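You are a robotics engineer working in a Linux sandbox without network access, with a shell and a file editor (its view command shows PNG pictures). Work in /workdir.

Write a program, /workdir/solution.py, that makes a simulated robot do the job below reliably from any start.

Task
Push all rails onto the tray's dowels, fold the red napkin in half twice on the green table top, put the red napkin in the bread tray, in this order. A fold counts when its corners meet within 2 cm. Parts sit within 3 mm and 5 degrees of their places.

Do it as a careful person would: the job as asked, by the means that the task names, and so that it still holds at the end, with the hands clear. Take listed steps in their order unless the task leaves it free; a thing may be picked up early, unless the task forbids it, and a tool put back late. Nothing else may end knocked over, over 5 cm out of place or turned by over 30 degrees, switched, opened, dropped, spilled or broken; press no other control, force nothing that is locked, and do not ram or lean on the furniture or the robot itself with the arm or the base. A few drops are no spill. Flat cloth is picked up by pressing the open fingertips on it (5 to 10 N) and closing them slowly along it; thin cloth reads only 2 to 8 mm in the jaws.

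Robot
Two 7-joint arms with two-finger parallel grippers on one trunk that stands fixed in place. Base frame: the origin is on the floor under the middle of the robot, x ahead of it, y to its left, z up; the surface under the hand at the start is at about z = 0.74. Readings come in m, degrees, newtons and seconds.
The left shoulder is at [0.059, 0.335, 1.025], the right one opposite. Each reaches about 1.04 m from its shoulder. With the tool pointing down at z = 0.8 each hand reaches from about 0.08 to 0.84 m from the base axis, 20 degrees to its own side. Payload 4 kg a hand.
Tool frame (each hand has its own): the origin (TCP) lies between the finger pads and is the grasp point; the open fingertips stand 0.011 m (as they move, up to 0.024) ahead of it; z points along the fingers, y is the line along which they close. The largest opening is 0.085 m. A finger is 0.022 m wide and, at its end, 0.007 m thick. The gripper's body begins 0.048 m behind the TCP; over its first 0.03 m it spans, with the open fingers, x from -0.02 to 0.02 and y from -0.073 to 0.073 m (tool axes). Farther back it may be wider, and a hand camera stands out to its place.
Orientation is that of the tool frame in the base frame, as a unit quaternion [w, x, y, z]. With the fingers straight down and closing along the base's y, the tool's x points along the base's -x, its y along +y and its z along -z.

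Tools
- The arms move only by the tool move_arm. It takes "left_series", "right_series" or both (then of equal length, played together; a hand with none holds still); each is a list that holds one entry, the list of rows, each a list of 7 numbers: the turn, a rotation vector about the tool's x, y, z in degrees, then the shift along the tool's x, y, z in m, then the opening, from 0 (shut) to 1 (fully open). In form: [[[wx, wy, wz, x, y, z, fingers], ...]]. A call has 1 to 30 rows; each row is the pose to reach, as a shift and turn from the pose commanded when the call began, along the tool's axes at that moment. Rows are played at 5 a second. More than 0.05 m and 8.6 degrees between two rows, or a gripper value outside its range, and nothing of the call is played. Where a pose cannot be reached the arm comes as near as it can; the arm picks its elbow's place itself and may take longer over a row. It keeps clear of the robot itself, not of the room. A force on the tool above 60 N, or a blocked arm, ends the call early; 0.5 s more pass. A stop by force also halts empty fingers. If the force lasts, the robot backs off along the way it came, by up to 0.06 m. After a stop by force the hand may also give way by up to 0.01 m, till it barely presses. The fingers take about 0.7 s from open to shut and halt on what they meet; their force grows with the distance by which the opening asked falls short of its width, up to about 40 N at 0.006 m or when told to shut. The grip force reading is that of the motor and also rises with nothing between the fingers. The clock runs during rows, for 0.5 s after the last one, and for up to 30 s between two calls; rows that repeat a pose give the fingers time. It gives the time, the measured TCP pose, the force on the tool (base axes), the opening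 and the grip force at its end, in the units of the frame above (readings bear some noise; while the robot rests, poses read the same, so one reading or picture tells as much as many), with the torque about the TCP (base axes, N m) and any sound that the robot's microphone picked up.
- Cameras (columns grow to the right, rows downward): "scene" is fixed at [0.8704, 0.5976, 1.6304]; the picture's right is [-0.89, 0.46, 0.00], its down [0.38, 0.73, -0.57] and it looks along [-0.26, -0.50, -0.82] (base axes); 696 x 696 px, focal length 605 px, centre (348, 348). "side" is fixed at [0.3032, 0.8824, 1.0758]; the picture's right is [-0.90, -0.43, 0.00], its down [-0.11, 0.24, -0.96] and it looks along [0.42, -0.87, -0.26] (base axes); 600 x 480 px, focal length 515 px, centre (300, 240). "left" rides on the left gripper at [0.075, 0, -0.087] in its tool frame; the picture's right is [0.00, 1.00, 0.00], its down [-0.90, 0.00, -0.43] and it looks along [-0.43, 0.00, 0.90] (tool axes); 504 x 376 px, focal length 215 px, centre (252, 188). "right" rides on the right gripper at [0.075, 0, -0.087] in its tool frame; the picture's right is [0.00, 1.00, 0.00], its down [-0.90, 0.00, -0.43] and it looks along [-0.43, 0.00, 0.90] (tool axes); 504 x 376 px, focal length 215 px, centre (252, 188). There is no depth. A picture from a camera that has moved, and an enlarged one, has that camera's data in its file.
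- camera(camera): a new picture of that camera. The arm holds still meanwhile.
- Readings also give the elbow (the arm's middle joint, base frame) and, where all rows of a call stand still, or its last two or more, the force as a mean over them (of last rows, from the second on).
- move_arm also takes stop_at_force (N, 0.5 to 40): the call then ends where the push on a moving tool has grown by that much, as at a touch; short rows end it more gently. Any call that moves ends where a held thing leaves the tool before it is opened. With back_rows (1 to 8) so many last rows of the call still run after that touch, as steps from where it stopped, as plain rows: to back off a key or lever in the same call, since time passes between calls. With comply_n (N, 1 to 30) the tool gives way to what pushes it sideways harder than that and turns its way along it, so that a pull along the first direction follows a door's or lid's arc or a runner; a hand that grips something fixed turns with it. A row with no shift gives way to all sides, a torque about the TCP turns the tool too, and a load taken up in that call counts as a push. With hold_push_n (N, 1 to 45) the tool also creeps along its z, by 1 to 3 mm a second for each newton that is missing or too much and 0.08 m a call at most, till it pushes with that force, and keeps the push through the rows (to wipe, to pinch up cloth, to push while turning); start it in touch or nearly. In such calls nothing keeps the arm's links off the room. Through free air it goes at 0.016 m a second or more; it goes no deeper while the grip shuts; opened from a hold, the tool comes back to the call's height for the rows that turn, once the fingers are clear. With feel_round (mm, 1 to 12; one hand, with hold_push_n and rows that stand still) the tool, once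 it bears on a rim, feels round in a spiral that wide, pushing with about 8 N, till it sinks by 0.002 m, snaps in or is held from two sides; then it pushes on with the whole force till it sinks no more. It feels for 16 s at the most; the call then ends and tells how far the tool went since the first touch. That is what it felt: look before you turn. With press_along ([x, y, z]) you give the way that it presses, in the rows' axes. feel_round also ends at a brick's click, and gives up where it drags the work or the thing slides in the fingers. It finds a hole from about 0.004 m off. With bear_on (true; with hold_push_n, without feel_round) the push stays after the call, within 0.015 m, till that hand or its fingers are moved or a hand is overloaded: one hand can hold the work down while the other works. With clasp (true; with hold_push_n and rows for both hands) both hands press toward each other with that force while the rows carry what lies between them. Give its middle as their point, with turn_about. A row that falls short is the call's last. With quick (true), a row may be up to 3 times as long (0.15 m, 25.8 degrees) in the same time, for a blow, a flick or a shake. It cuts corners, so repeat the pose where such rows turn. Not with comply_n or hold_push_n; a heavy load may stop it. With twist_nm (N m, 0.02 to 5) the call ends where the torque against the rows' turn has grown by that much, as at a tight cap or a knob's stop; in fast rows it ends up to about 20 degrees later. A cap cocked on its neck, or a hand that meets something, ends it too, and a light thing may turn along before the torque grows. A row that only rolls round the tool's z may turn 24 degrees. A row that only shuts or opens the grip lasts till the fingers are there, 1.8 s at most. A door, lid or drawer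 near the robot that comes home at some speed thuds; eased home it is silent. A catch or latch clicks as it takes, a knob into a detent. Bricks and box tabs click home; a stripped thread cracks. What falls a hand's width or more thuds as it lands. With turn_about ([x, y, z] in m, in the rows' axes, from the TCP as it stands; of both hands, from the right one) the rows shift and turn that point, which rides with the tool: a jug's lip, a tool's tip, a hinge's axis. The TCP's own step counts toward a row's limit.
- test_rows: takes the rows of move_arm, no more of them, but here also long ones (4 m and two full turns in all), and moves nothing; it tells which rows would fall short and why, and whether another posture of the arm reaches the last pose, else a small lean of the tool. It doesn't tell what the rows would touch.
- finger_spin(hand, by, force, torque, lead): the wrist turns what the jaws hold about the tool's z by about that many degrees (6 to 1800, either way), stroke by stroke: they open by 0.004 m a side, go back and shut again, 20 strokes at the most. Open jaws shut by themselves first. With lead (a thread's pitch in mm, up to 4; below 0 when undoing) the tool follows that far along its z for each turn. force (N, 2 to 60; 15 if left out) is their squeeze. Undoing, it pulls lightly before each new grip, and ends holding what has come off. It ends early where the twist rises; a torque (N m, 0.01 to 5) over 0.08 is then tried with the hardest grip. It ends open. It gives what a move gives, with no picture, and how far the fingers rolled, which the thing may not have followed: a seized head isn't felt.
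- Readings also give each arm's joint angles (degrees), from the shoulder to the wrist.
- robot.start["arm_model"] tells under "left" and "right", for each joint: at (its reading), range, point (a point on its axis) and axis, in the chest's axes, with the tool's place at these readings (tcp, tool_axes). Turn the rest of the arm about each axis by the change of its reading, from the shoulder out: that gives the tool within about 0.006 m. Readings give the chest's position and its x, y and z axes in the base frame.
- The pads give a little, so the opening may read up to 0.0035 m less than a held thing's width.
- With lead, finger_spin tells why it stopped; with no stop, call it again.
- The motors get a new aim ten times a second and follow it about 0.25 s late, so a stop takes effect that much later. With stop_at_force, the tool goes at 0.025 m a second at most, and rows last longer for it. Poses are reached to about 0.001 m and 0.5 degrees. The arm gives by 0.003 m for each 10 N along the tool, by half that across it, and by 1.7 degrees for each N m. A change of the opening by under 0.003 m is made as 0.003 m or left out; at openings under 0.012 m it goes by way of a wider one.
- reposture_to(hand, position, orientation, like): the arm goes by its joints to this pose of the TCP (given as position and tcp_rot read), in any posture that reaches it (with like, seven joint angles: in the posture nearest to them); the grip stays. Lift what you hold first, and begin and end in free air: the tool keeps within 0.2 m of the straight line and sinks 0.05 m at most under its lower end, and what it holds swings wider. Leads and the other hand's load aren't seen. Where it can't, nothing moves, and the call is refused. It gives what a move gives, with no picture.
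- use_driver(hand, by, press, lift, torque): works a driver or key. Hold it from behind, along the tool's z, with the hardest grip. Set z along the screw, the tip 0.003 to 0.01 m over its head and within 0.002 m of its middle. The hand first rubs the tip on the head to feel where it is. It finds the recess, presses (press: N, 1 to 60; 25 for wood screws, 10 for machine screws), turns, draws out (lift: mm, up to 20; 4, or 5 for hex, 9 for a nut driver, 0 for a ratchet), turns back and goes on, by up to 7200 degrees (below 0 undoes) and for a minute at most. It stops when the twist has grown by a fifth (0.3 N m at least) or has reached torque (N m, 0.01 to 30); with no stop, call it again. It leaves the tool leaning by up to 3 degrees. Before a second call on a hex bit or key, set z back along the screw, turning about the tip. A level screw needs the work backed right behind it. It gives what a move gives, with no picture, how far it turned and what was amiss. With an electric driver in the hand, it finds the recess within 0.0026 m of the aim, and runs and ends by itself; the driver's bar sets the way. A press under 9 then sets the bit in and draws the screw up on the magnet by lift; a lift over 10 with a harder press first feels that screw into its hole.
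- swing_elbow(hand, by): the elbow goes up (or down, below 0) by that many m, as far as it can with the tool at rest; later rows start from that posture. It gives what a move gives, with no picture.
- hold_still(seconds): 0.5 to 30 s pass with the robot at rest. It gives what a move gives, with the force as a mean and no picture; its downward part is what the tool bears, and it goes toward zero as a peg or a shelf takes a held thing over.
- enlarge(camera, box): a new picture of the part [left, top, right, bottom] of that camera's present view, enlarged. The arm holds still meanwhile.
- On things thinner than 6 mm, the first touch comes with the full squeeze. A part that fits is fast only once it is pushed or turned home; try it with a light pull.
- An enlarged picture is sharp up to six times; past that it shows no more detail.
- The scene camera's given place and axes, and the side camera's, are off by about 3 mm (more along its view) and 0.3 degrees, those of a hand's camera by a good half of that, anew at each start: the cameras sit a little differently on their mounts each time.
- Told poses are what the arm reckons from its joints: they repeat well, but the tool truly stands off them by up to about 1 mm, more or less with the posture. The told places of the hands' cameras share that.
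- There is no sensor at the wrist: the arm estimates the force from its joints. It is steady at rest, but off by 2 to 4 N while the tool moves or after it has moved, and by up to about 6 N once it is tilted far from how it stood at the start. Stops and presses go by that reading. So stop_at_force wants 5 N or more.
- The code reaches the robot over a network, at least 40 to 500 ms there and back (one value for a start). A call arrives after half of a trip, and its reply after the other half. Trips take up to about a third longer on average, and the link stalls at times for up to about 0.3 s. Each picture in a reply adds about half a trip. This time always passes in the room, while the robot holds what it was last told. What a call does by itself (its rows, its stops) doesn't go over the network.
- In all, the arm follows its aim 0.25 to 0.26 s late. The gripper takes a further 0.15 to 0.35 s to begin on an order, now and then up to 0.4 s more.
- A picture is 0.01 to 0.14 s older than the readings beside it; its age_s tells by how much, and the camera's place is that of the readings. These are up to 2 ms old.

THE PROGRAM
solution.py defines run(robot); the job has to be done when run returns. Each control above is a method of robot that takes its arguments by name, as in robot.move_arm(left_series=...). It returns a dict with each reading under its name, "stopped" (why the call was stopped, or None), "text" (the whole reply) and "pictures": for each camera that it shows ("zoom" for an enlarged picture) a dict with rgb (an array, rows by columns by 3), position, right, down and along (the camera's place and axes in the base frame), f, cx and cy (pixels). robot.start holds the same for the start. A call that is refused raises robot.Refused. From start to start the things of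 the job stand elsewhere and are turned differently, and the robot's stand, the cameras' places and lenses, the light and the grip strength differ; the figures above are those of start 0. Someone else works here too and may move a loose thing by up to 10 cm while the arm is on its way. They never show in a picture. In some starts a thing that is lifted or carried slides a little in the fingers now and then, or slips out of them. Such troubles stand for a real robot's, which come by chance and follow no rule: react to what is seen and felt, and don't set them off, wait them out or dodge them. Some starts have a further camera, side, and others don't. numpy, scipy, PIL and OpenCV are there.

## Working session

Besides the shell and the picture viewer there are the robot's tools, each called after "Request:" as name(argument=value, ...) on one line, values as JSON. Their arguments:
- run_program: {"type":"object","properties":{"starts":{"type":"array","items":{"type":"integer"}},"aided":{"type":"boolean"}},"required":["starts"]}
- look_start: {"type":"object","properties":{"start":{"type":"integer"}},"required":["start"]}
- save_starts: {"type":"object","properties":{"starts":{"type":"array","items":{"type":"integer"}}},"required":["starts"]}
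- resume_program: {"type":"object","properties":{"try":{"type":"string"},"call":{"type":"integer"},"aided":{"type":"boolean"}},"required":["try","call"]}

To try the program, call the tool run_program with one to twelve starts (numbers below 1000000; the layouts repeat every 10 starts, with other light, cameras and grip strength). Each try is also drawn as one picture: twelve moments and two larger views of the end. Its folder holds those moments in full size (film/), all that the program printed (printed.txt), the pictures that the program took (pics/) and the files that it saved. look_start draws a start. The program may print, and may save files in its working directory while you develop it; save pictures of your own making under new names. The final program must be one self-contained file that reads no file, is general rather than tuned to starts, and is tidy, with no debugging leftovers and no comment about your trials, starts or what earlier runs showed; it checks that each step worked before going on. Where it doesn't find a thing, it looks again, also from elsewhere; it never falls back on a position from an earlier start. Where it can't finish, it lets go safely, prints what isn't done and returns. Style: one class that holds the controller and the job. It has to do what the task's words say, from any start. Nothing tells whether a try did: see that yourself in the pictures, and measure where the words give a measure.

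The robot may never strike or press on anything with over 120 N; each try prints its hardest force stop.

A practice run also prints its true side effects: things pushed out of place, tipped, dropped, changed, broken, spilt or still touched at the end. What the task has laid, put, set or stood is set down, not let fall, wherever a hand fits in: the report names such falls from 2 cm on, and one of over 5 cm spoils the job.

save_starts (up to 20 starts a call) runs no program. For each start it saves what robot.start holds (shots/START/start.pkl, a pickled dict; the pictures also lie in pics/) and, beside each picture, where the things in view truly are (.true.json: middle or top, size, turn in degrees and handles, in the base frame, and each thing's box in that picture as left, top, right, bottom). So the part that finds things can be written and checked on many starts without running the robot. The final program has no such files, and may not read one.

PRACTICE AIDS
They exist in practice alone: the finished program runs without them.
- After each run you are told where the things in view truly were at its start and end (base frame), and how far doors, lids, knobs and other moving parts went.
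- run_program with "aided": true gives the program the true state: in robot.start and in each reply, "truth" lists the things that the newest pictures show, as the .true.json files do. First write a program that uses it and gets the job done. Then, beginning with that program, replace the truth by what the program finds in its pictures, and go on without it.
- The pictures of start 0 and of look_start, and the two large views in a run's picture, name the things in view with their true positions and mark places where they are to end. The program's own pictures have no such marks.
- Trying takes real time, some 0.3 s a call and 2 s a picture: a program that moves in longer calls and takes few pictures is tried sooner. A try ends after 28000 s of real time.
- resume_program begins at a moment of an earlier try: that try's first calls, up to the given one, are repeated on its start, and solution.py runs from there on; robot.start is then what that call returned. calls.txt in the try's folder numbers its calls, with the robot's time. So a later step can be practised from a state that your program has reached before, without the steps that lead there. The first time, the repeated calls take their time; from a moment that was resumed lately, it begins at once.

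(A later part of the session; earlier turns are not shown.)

```bash
cd /workdir; wc -l src/*.py dev/*.py tools/*; ls runs | tail -20
```

```text
  168 src/a_head.py
  113 src/b_motion.py
  240 src/c_vision.py
  524 src/d_rails.py
   53 src/probe_base.py
    7 src/z_run.py
   14 dev/p1.py
   11 dev/p2.py
   10 dev/p3.py
   15 dev/p4.py
  101 dev/trace.py
    2 tools/build.sh
    8 tools/dev.sh
   23 tools/off1.py
    9 tools/pics.py
   44 tools/show.py
   29 tools/viz.py
 1371 total
017_start2
017_start3
017_start4
017_start5
017_start7
017_start8
017_start9
018_start8
019_start5
020_start4
021_start4
022_start10
022_start11
022_start13
022_start14
022_start15
022_start16
022_start18
023_start11
023_start14
```

```bash
cd /workdir; cat src/a_head.py src/b_motion.py src/z_run.py
```

```text
"""Build the bread tray, fold the napkin twice and lay it in the tray."""
from collections import namedtuple

import cv2
import numpy as np
from scipy.spatial.transform import Rotation

Pose = namedtuple("Pose", "p R")
Way = namedtuple("Way", "p R opening", defaults=(None, None, None))
Rail = namedtuple("Rail", "kind pose standing")
Box = namedtuple("Box", "size inside outside middle", defaults=(np.zeros(3),))

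HANDS = ("left", "right")
SIDE = {"left": 1.0, "right": -1.0}
UP = np.array([0.0, 0.0, 1.0])
SLIPPED = "left the tool"

# The robot (m).
SHOULDER = {hand: np.array([0.059, 0.335 * SIDE[hand], 1.025]) for hand in HANDS}
WRIST = 0.31            # from the TCP back to the wrist
REACH = 0.712           # from the shoulder to the wrist, the elbow still bent
JAW = 0.085
TIP = 0.0245            # from the TCP to the shut fingertips

# The parts (m). The tray's x runs along it, toward the end with the divider.
RAIL_SIZE = {"short": np.array([0.234, 0.016, 0.03]), "long": np.array([0.328, 0.016, 0.03])}
RAIL_HOLE = {"short": 0.085, "long": 0.12}
TRAY_SIZE = np.array([0.33, 0.27, 0.01])
TRAY_TOP = 0.012
DOWEL = 0.024
SLOTS = {
    "far": ("short", 0.156, 0.0),
    "divider": ("short", 0.085, 0.0),
    "near": ("short", -0.156, 0.0),
    "right": ("long", 0.0, -0.126),
    "left": ("long", 0.0, 0.126),
}
RAIL_LEAN = 30.0        # degrees; the hand's camera then looks about straight down

# The map of the table: rows along x, columns along y.
MAP_ORIGIN = np.array([0.3, -1.0])
MAP_SHAPE = (440, 1000)
CELL = 0.002


class Setback(Exception):
    """A step did not work; it may be tried again."""


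def unit(v):
    return np.asarray(v, float) / max(np.linalg.norm(v), 1e-9)


def wrap(angle, period=360.0):
    return (angle + period / 2) % period - period / 2


def level(heading):
    """The level unit vector with this heading."""
    return np.array([np.cos(np.radians(heading)), np.sin(np.radians(heading)), 0.0])


def heading_of(v):
    return float(np.degrees(np.arctan2(v[1], v[0])))


def turn(axis, degrees):
    return Rotation.from_rotvec(np.asarray(axis, float) * degrees, degrees=True).as_matrix()


def rotvec(R):
    return Rotation.from_matrix(R).as_rotvec(degrees=True)


def tool(heading, lean=0.0, toward=None):
    """A tool that points down, its camera on the side of `heading`, its tip leaning `toward`."""
    toward = heading if toward is None else toward
    return turn(level(toward - 90), lean) @ turn(UP, heading) @ np.diag([1.0, -1.0, -1.0])


def swing_and_heading(R):
    """A tool's orientation as its tilt from straight down (rotation vector) and its heading."""
    axis = np.cross(-UP, R[:, 2])
    swing = unit(axis) * np.degrees(np.arctan2(np.linalg.norm(axis), -R[2, 2]))
    return swing, heading_of(turn(swing, -1) @ R[:, 0])


def compose(a, b):
    return Pose(a.p + a.R @ b.p, a.R @ b.R)


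def inverse(a):
    return Pose(-a.R.T @ a.p, a.R.T)


def project(view, points):
    """Pixel places (the first pixel's middle is at 0, 0) of points in the base frame."""
    d = np.asarray(points, float) - view["position"]
    depth = np.maximum(d @ view["along"], 1e-3)
    return np.stack([view["cx"] - 0.5 + view["f"] * (d @ view["right"]) / depth,
                     view["cy"] - 0.5 + view["f"] * (d @ view["down"]) / depth], -1)


def sample(image, uv):
    """An image's values at a 2-D array of pixel places; zero outside it."""
    uv = np.clip(uv, -1e4, 1e4).astype(np.float32)
    return cv2.remap(np.asarray(image, np.float32), uv[..., 0], uv[..., 1], cv2.INTER_LINEAR)


def disc(radius):
    return cv2.getStructuringElement(cv2.MORPH_ELLIPSE, (2 * int(radius) + 1,) * 2)


def morph(mask, operation, radius):
    return cv2.morphologyEx(mask.astype(np.uint8), operation, disc(radius)) > 0


def largest(mask):
    """The largest connected part of a mask."""
    count, labels, stats, _ = cv2.connectedComponentsWithStats(mask.astype(np.uint8))
    return labels == 1 + np.argmax(stats[1:, cv2.CC_STAT_AREA]) if count > 1 else mask > 0


def cells(points):
    """Map places (column, row) of points in the base frame."""
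    return ((np.asarray(points)[..., :2] - MAP_ORIGIN) / CELL)[..., ::-1]


def box_points(pose, length, width):
    """The four corners of a level rectangle."""
    signs = np.array([[1, 1, 0], [1, -1, 0], [-1, -1, 0], [-1, 1, 0]])
    return pose.p + (signs * [length / 2, width / 2, 0]) @ pose.R.T


def footprint(pose, length, width):
    mask = np.zeros(MAP_SHAPE, np.uint8)
    cv2.fillConvexPoly(mask, np.round(cells(box_points(pose, length, width))).astype(np.int32), 1)
    return mask > 0


def silhouette(view, pose, size):
    """The pixels that a box covers."""
    corners = np.vstack([box_points(pose, *size[:2]) + side * size[2] / 2 * pose.R[:, 2]
                         for side in (-1, 1)])
    hull = cv2.convexHull(np.round(np.clip(project(view, corners), -1e4, 1e4)).astype(np.int32))
    return cv2.fillConvexPoly(np.zeros(view["rgb"].shape[:2], np.uint8), hull, 1) > 0


class Job:
    """The controller and the job."""

    def __init__(self, robot):
        self.robot = robot
        self.now = robot.start
        self.aim = {hand: self.pose(hand) for hand in HANDS}
        self.opening = {hand: min(1.0, self.gap(hand) / JAW) for hand in HANDS}
        self.table_z = 0.74
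        self.table = np.zeros(MAP_SHAPE, bool)
        self.table_colour = {}
        self.mount = {}
        self.calibrated = set()
        self.tray = None
        self.tray_home = None
        self.seated = []
        self.carried = None
        rows, columns = np.indices(MAP_SHAPE)
        self.grid = np.stack([MAP_ORIGIN[0] + rows * CELL, MAP_ORIGIN[1] + columns * CELL,
                              np.zeros(MAP_SHAPE)], -1)

    # ------------------------------------------------------------------ motion

    def pose(self, hand):
        w, x, y, z = self.now[hand + "_tcp_rot"]
        return Pose(np.array(self.now[hand + "_position"], float),
                    Rotation.from_quat([x, y, z, w]).as_matrix())

    def gap(self, hand):
        return self.now[hand + "_finger_gap"]

    @staticmethod
    def spare_reach(hand, p, R):
        """How much farther from the shoulder the wrist could be at this pose."""
        return REACH - np.linalg.norm(p - WRIST * R[:, 2] - SHOULDER[hand], axis=-1)

    def plan(self, paths, step, rows):
        """Poses and openings, row by row, along each hand's ways. The wrist never winds up."""
        state, plans = {}, {hand: [] for hand in paths}
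        for hand in paths:
            swing, heading = swing_and_heading(self.aim[hand].R)
            wrist = -SIDE[hand] * self.now[hand + "_joint angles"][6]
            state[hand] = np.r_[self.aim[hand].p, swing, wrist + wrap(heading - wrist),
                                self.opening[hand]]
        for leg in range(max(len(ways) for ways in paths.values())):
            goals, count = {}, rows
            for hand, ways in paths.items():
                way = ways[leg] if leg < len(ways) else Way()
                goal = goals[hand] = state[hand].copy()
                if way.p is not None:
                    goal[:3] = way.p
                if way.R is not None:
                    goal[3:6], goal[6] = swing_and_heading(way.R)
                if way.opening is not None:
                    goal[7] = way.opening
                change = goal - state[hand]
                angle = np.linalg.norm(change[3:6]) + abs(change[6])
                count = max(count, int(np.ceil(np.linalg.norm(change[:3]) / step - 1e-6)),
                            int(np.ceil(angle / 8.4 - 1e-6)))
            for hand in paths:
                for s in np.linspace(state[hand], goals[hand], count + 1)[1:]:
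                    plans[hand].append((Pose(s[:3], turn(s[3:6], 1) @ tool(s[6])), s[7]))
            state = goals
        return plans

    def play(self, paths, step=0.045, rows=1, settle=0, **options):
        """Move hands through their ways together. True if `stop_at_force` met something."""
        plans = {hand: plan + plan[-1:] * settle
                 for hand, plan in self.plan(paths, step, rows).items()}
        while any(plans.values()):
            series = {hand: [[*map(float, rotvec(self.aim[hand].R.T @ pose.R)),
                              *map(float, self.aim[hand].R.T @ (pose.p - self.aim[hand].p)),
                              float(np.clip(opening, 0, 1))] for pose, opening in plan[:30]]
                      for hand, plan in plans.items()}
            count = min(next((i for i, row in enumerate(part) if np.linalg.norm(row[:3]) > 170),
                             len(part)) for part in series.values())
            try:
                self.now = self.robot.move_arm(
                    **{hand + "_series": [part[:count]] for hand, part in series.items()}, **options)
            except self.robot.Refused as refusal:
                raise Setback(str(refusal)) from None
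            stopped, short = self.now["stopped"], "out of reach" in self.now["text"]
            for hand, plan in plans.items():
                self.aim[hand], self.opening[hand] = plan[count - 1]
                if stopped or short or "hold_push_n" in options:
                    self.aim[hand] = self.pose(hand)
                del plan[:count]
            if stopped and "stop_at_force" in options and "as much as was asked" in stopped:
                return True
            if stopped and ("feel_round" not in options or SLIPPED in stopped):
                raise Setback(stopped)
            if short:
                break
        return False

    def move(self, hand, p=None, R=None, opening=None, **options):
        return self.play({hand: [Way(p, R, opening)]}, **options)

    def shift(self, hand, by, **options):
        return self.move(hand, self.aim[hand].p + by, **options)

    def travel(self, paths, **options):
        """Move through free air and make sure that the hands arrive."""
        for _ in range(3):
            self.play(paths, **options)
            short = {}
            for hand, ways in paths.items():
                goal = Pose(*(next((way[i] for way in ways[::-1] if way[i] is not None),
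                                   self.aim[hand][i]) for i in (0, 1)))
                there = self.pose(hand)
                if (np.linalg.norm(there.p - goal.p) > 0.004
                        or np.linalg.norm(rotvec(there.R.T @ goal.R)) > 1.5):
                    self.aim[hand] = there
                    short[hand] = [Way(*goal)]
            if not short:
                return
            paths = short
        raise Setback("the %s hand does not get to its place" % " and ".join(paths))

    def trim(self, hand, goal, tolerance=0.0004):
        """Bring the measured pose onto the goal, in free air."""
        for _ in range(3):
            there, aim = self.pose(hand), self.aim[hand]
            if (np.linalg.norm((goal.p - there.p) * [1, 1, 0.4]) < tolerance
                    and np.linalg.norm(rotvec(there.R.T @ goal.R)) < 0.25):
                return
            self.move(hand, aim.p + goal.p - there.p, goal.R @ there.R.T @ aim.R,
                      step=0.02, settle=1)

    def rise(self, hand, height):
        """The way straight up to a height above the table, if the hand is lower."""
        p = self.aim[hand].p
        return Way(np.r_[p[:2], max(p[2], self.table_z + height)])

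    def run(self):
        self.build_tray()


def run(robot):
    Job(robot).run()
```

```bash
cd /workdir; cat src/c_vision.py
```

```text
    # ------------------------------------------------------------------ vision

    def look(self, camera, box=None):
        """A new picture, or an enlarged part of one, with its materials told apart."""
        if box is None:
            picture = self.robot.camera(camera=camera)["pictures"][camera]
        else:
            picture = self.robot.enlarge(camera=camera, box=box)["pictures"]["zoom"]
        view = self.classify(camera, picture)
        view["gripper"] = np.zeros(view["light"].shape, bool)
        if camera in HANDS:
            axes = ("right", "down", "along")
            told = Pose(view["position"], np.stack([view[axis] for axis in axes], 1))
            there = self.pose(camera)
            eye = compose(there, self.mount.setdefault(camera, compose(inverse(there), told)))
            view.update(zip(axes, eye.R.T), position=eye.p)
            finger = self.gap(camera) / 2 + 0.009
            for middle, size in (((0, finger, -0.02), (0.026, 0.022, 0.065)),
                                 ((0, finger + 0.025, -0.053), (0.04, 0.065, 0.045)),
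                                 ((0, 0.0, -0.067), (0.044, 0.08, 0.04))):
                for mirror in ([1, 1, 1], [1, -1, 1]):
                    part = compose(there, Pose(np.multiply(middle, mirror), np.eye(3)))
                    view["gripper"] |= silhouette(view, part, size)
        return view

    def calibrate(self, hand):
        """Correct the place of a hand's camera by where it sees the wide open fingers' pads.

        Their dark inner faces are set off by a light strip along the camera's side.
        """
        view, there = self.look(hand, [118, 150, 386, 350]), self.pose(hand)
        (x, y, z), spread = np.eye(3) * 0.001, np.linspace(-1, 1, 8)[:, None]
        face, side = 43 * y, (14 * spread - 9.5) * z
        edges = [(face + 11.5 * x + side, 0.5 * y, -0.5 * x), (face - 11.5 * x + side, -x, x),
                 (face + 11.5 * x + (3 + 2 * spread) * y - 27 * z, 0.5 * z, -0.5 * z),
                 (face + 11.5 * z + 6 * spread * x, z, -z)]
        pairs = [np.vstack([(edge[0] + edge[i]) * [1, mirror, 1] for edge in edges for mirror in (1, -1)])
                 for i in (1, 2)]
        shift = np.zeros(3)
        for step in (0.001, 0.0002):
            shifts = shift + step * (np.indices((17, 17, 17)).reshape(3, -1).T - 8)
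            light, dark = (sample(view["light"], project(view, there.p + (points + shifts[:, None])
                                                         @ there.R.T)) for points in pairs)
            scores = np.tanh((light - dark) / 0.4).mean(1)
            shift = shifts[np.argmax(scores)]
        if scores.max() > 0.5:
            self.mount[hand].p[:] -= shift
            self.calibrated.add(hand)

    def classify(self, camera, picture):
        """Masks of table, rails, tray and napkin, by their colours relative to the table's."""
        view = dict(picture, camera=camera, rgb=np.asarray(picture["rgb"], np.float32))
        for key in ("position", "right", "down", "along"):
            view[key] = np.asarray(picture[key], float)
        logs = np.log(cv2.GaussianBlur(view["rgb"], (0, 0), 1.0) + 4)
        colour = np.dstack([logs[..., 0] - logs[..., 1], logs[..., 1] - logs[..., 2], logs.mean(2)])
        greenish = (colour[..., 0] < -0.02) & (colour[..., 1] - colour[..., 0] > 0.22)
        greenish = morph(greenish & (colour[..., 2] > np.log(25)), cv2.MORPH_OPEN, 3)
        if greenish.mean() > 0.04:
            self.table_colour[camera] = np.median(colour[greenish], axis=0)
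        red, yellow, light = np.moveaxis(
            colour - self.table_colour.get(camera, np.array([-0.17, 0.19, 4.3])), 2, 0)
        view["light"] = light
        view["green"] = (red < 0.12) & (yellow - red > -0.17) & (light > -1.3)
        view["red"] = morph(red - 1.2 * yellow > 0.78, cv2.MORPH_OPEN, 1)
        scale = view["f"] / max(view["position"][2] - self.table_z, 0.1)
        view["napkin"] = morph(view["red"], cv2.MORPH_CLOSE, np.clip(0.005 * scale, 2, 14))
        wood = (red > 0.25) & ~view["napkin"]
        view["tray"] = wood & (yellow - 0.9 * red + 0.1 * light > -0.25) & (yellow > 0.05)
        view["rail"] = wood & ~view["tray"] & (yellow > -0.2) & (red - 0.5 * light > 0.42)
        view["backdrop"] = view["green"] | view["tray"]
        view["coloured"] = view["backdrop"] | view["napkin"]
        return view

    def mapped(self, views, name, height):
        """For each cell of the map, how many views show that material at that height."""
        points = self.grid + (self.table_z + height) * UP
        return sum((sample(view[name], project(view, points)) > 0.5).astype(np.int32)
                   for view in views)

    def map_table(self, views):
        """Widen the known table top by what these views show of it."""
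        green = morph(self.mapped(views, "green", 0.0) > 0, cv2.MORPH_OPEN, 8)
        known = largest(morph(green | self.table, cv2.MORPH_CLOSE, 15)) & (green | self.table)
        if known.any():
            hull = cv2.convexHull(cv2.findNonZero(known.astype(np.uint8)))
            self.table = cv2.fillConvexPoly(np.zeros(MAP_SHAPE, np.uint8), hull, 1) > 0

    def inside_table(self, points):
        """How far points lie inside the table's edge."""
        depth = cv2.distanceTransform(self.table.astype(np.uint8), cv2.DIST_L2, 5) * CELL
        return sample(depth, cells(points).reshape(1, -1, 2)).reshape(np.shape(points)[:-1])

    def find_rectangles(self, evidence, sizes, least, limit):
        """Rectangles (name, pose) that cover the positive cells of a map and end where they do."""
        found = []
        rows, columns = np.nonzero(evidence > 0)
        if len(rows) < 50:
            return found
        centre = np.array([columns.max() + columns.min(), rows.max() + rows.min()]) / 2
        half = int(np.hypot(np.ptp(rows), np.ptp(columns)) / 2) + 20
        offsets = np.arange(-half, half + 1)
        candidates = []
        for heading in np.arange(-90.0, 90.0, 2.0):
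            along, across = level(heading)[1::-1], level(heading + 90)[1::-1]
            matrix = np.c_[along, across, centre - half * (along + across)]
            turned = cv2.warpAffine(evidence.astype(np.float32), matrix, (len(offsets),) * 2,
                                    flags=cv2.INTER_LINEAR | cv2.WARP_INVERSE_MAP)
            for name, (length, width) in sizes.items():
                n, m = int(length / CELL) // 2, max(int(width / CELL) // 2 - 1, 1)
                ends, sides = cv2.blur(turned, (9, 2 * m + 1)), cv2.blur(turned, (2 * n - 1, 3))
                score = (cv2.blur(turned, (2 * n - 1, 2 * m + 1))
                         - 0.25 * np.maximum(np.roll(ends, n + 6, 1), np.roll(ends, -n - 6, 1))
                         - 0.05 * (np.roll(sides, m + 4, 0) + np.roll(sides, -m - 4, 0)))
                peaks = (score > least) & (score >= cv2.dilate(score, np.ones((9, 31))))
                for row, column in zip(*np.nonzero(peaks)):
                    place = MAP_ORIGIN + CELL * (matrix @ [column, row, 1])[::-1]
                    candidates.append((score[row, column], name,
                                       Pose(np.r_[place, self.table_z], turn(UP, heading))))
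        taken = np.zeros(MAP_SHAPE, bool)
        for _, name, pose in sorted(candidates, key=lambda c: -c[0])[:400]:
            area = footprint(pose, *sizes[name])
            if len(found) < limit and taken[area].mean() < 0.25:
                found.append((name, pose))
                taken |= footprint(pose, sizes[name][0], sizes[name][1] + 0.008)
        return found

    @staticmethod
    def outline(view, pose, box):
        """Points (body frame) on a box's outline in a view, their edges' directions and sides."""
        eye, half = pose.R.T @ (view["position"] - pose.p) - box.middle, box.size / 2
        points, directions, sides = [], [], []
        for axis, a, b in ((0, 1, 2), (1, 0, 2), (2, 0, 1)):
            places = np.linspace(-1, 1, max(int(box.size[axis] / 0.004), 7))
            for i, j in ((-1, -1), (-1, 1), (1, -1), (1, 1)):
                if (i * eye[a] > half[a]) != (j * eye[b] > half[b]):
                    edge = np.zeros((len(places), 3))
                    edge[:, axis] = places * max(half[axis] - 0.003, half[axis] / 2)
                    edge[:, a], edge[:, b] = i * half[a], j * half[b]
                    points.append(edge + box.middle)
                    directions.append(np.tile(np.eye(3)[axis], (len(places), 1)))
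                    sides.append(np.full(len(places), min(2 * axis + (i > 0), 4)))
        return np.vstack(points), np.vstack(directions), np.concatenate(sides)

    def edge_offsets(self, view, pose, box, radius):
        """Where a view shows a box's outline: points, pixel normals, offsets, edge numbers."""
        points, directions, numbers = self.outline(view, pose, box)
        world = pose.p + points @ pose.R.T
        uv = project(view, world)
        tangent = project(view, world + 0.001 * directions @ pose.R.T) - uv
        tangent /= np.maximum(np.linalg.norm(tangent, axis=1, keepdims=True), 1e-9)
        normal = tangent[:, ::-1] * [1, -1]
        middle = project(view, pose.p + pose.R @ box.middle)
        normal *= np.sign(np.sum(normal * (uv - middle), 1, keepdims=True))
        scale = view["f"] / max(np.median((world - view["position"]) @ view["along"]), 0.05)
        reach = int(max(radius * scale, 2) * 2) + 9
        steps = np.arange(-reach, reach + 1) / 2
        lines = uv[:, None] + normal[:, None] * steps[:, None]

        def profile(image):
            return sum(sample(image, lines + tangent[:, None] * k) for k in (-1, 0, 1)) / 3

        index = np.arange(9, len(steps) - 9)
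        inner, outer = (cv2.blur(profile(view[name]), (5, 1)) for name in (box.inside, box.outside))
        score = inner[:, index - 5] + outer[:, index + 5]
        score += 0.2 * (inner[:, index - 2] + outer[:, index + 2])
        best = np.argmax(score - 0.1 * np.abs(steps[index]) / steps[-1], axis=1)
        each = np.arange(len(uv))
        rgb = profile(view["rgb"])[each[:, None], index[best][:, None] + np.arange(-8, 9)]
        first, last = rgb[:, 1:4].mean(1), rgb[:, -4:-1].mean(1)
        contrast = np.maximum(np.sum((first - last) ** 2, 1), 1.0)
        share = np.einsum("nkc,nc->nk", rgb[:, 3:-3] - last[:, None], first - last)
        share = np.clip(share / contrast[:, None], 0, 1)
        offsets = steps[index[best]] - 2.75 + 0.5 * share.sum(1)
        good = score[each, best] > 1.75
        return points[good], normal[good], offsets[good], numbers[good]

    def fit_body(self, views, pose, boxes, freedom, radius, marks=()):
        """Fit a body of boxes to its outline. `freedom`: how far it may shift (m) and turn (degrees).

        `marks` are (view, point in the body's frame, pixel place). Gives the pose and, for the
        sides -y, +y, -x and +x, how much edge the best view confirms, in the first box's edges.
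        """
        freedom = np.asarray(freedom, float) + 1e-7
        moved, support = np.zeros(6), np.zeros(4)
        nudges = np.eye(6) * np.r_[[1e-4] * 3, [1e-2] * 3]

        def stepped(change):
            return compose(pose, Pose(change[:3], turn(change[3:], 1)))

        for search in (radius, radius / 2, min(radius / 3, 0.003), 0.0015):
            parts = [(view, *map(np.concatenate, zip(*(self.edge_offsets(view, pose, box, search)
                                                       for box in boxes)))) for view in views]
            for view, point, uv in marks:
                miss = uv - project(view, pose.p + pose.R @ point)
                parts.append((view, np.tile(point, (16, 1)), np.tile(np.eye(2), (8, 1)),
                              np.tile(miss, 8), np.full(16, 4)))
            slopes, offsets = [], np.concatenate([part[3] for part in parts])
            if len(offsets) < 8:
                return pose, np.zeros(4)
            for view, points, normals, _, _ in parts:
                before = project(view, pose.p + points @ pose.R.T)
                slopes.append(np.stack([
                    np.sum((project(view, q.p + points @ q.R.T) - before) * normals, 1)
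                    for q in map(stepped, nudges)], 1) / nudges.sum(0))
            slopes, change = np.vstack(slopes), np.zeros(6)
            for spread in (20.0, 5.0, 2.0, 1.0, 0.6, 0.6):
                weights = 1 / (1 + ((offsets - slopes @ change) / spread) ** 2) ** 2
                weighted = slopes.T * weights
                change = np.linalg.solve(weighted @ slopes + np.diag(freedom ** -2),
                                         weighted @ offsets - moved / freedom ** 2)
            fits = np.abs(offsets - slopes @ change) < 1.2
            pose, moved, support = stepped(change), moved + change, np.zeros(4)
            totals = np.maximum(boxes[0].size[[0, 0, 1, 1]] // 0.004, 7)
            for part, kept in zip(parts, np.split(fits, np.cumsum([len(p[3]) for p in parts]))):
                support = np.maximum(support, np.bincount(part[4][kept], minlength=5)[:4] / totals)
        return pose, support

    def find_hole(self, view, pose, place, search):
        """The pixel place of a rail's hole near `place` along its top, or None."""
        pitch = 0.00025
        along, across = np.meshgrid(place + np.arange(-search - 0.008, search + 0.008, pitch),
                                    np.arange(-0.0065, 0.0066, pitch), indexing="ij")
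        points = pose.p + np.stack([along, across, np.full_like(along, 0.015)], -1) @ pose.R.T
        uv = project(view, points)
        seen = sample(np.ones(view["light"].shape), uv) > 0.99
        if seen.mean() < 0.3:
            return None
        grey = sample(view["rgb"][..., 0], uv)
        usual = np.percentile(grey[seen], 60)
        dark = np.clip((0.85 - grey / usual) / 0.3, 0, 1) * seen
        score = (cv2.filter2D(dark, -1, disc(15) / disc(15).sum())
                 - cv2.blur(dark, (41, 81)))[:, dark.shape[1] // 2]
        score[:28] = score[-28:] = 0
        row = int(np.argmax(score))
        weights = dark * (np.hypot(along - along[row, 0], across) < 0.0062)
        if score[row] < 0.35 or not seen[row - 22:row + 23].all():
            return None
        return project(view, np.tensordot(weights, points, 2) / weights.sum())
```

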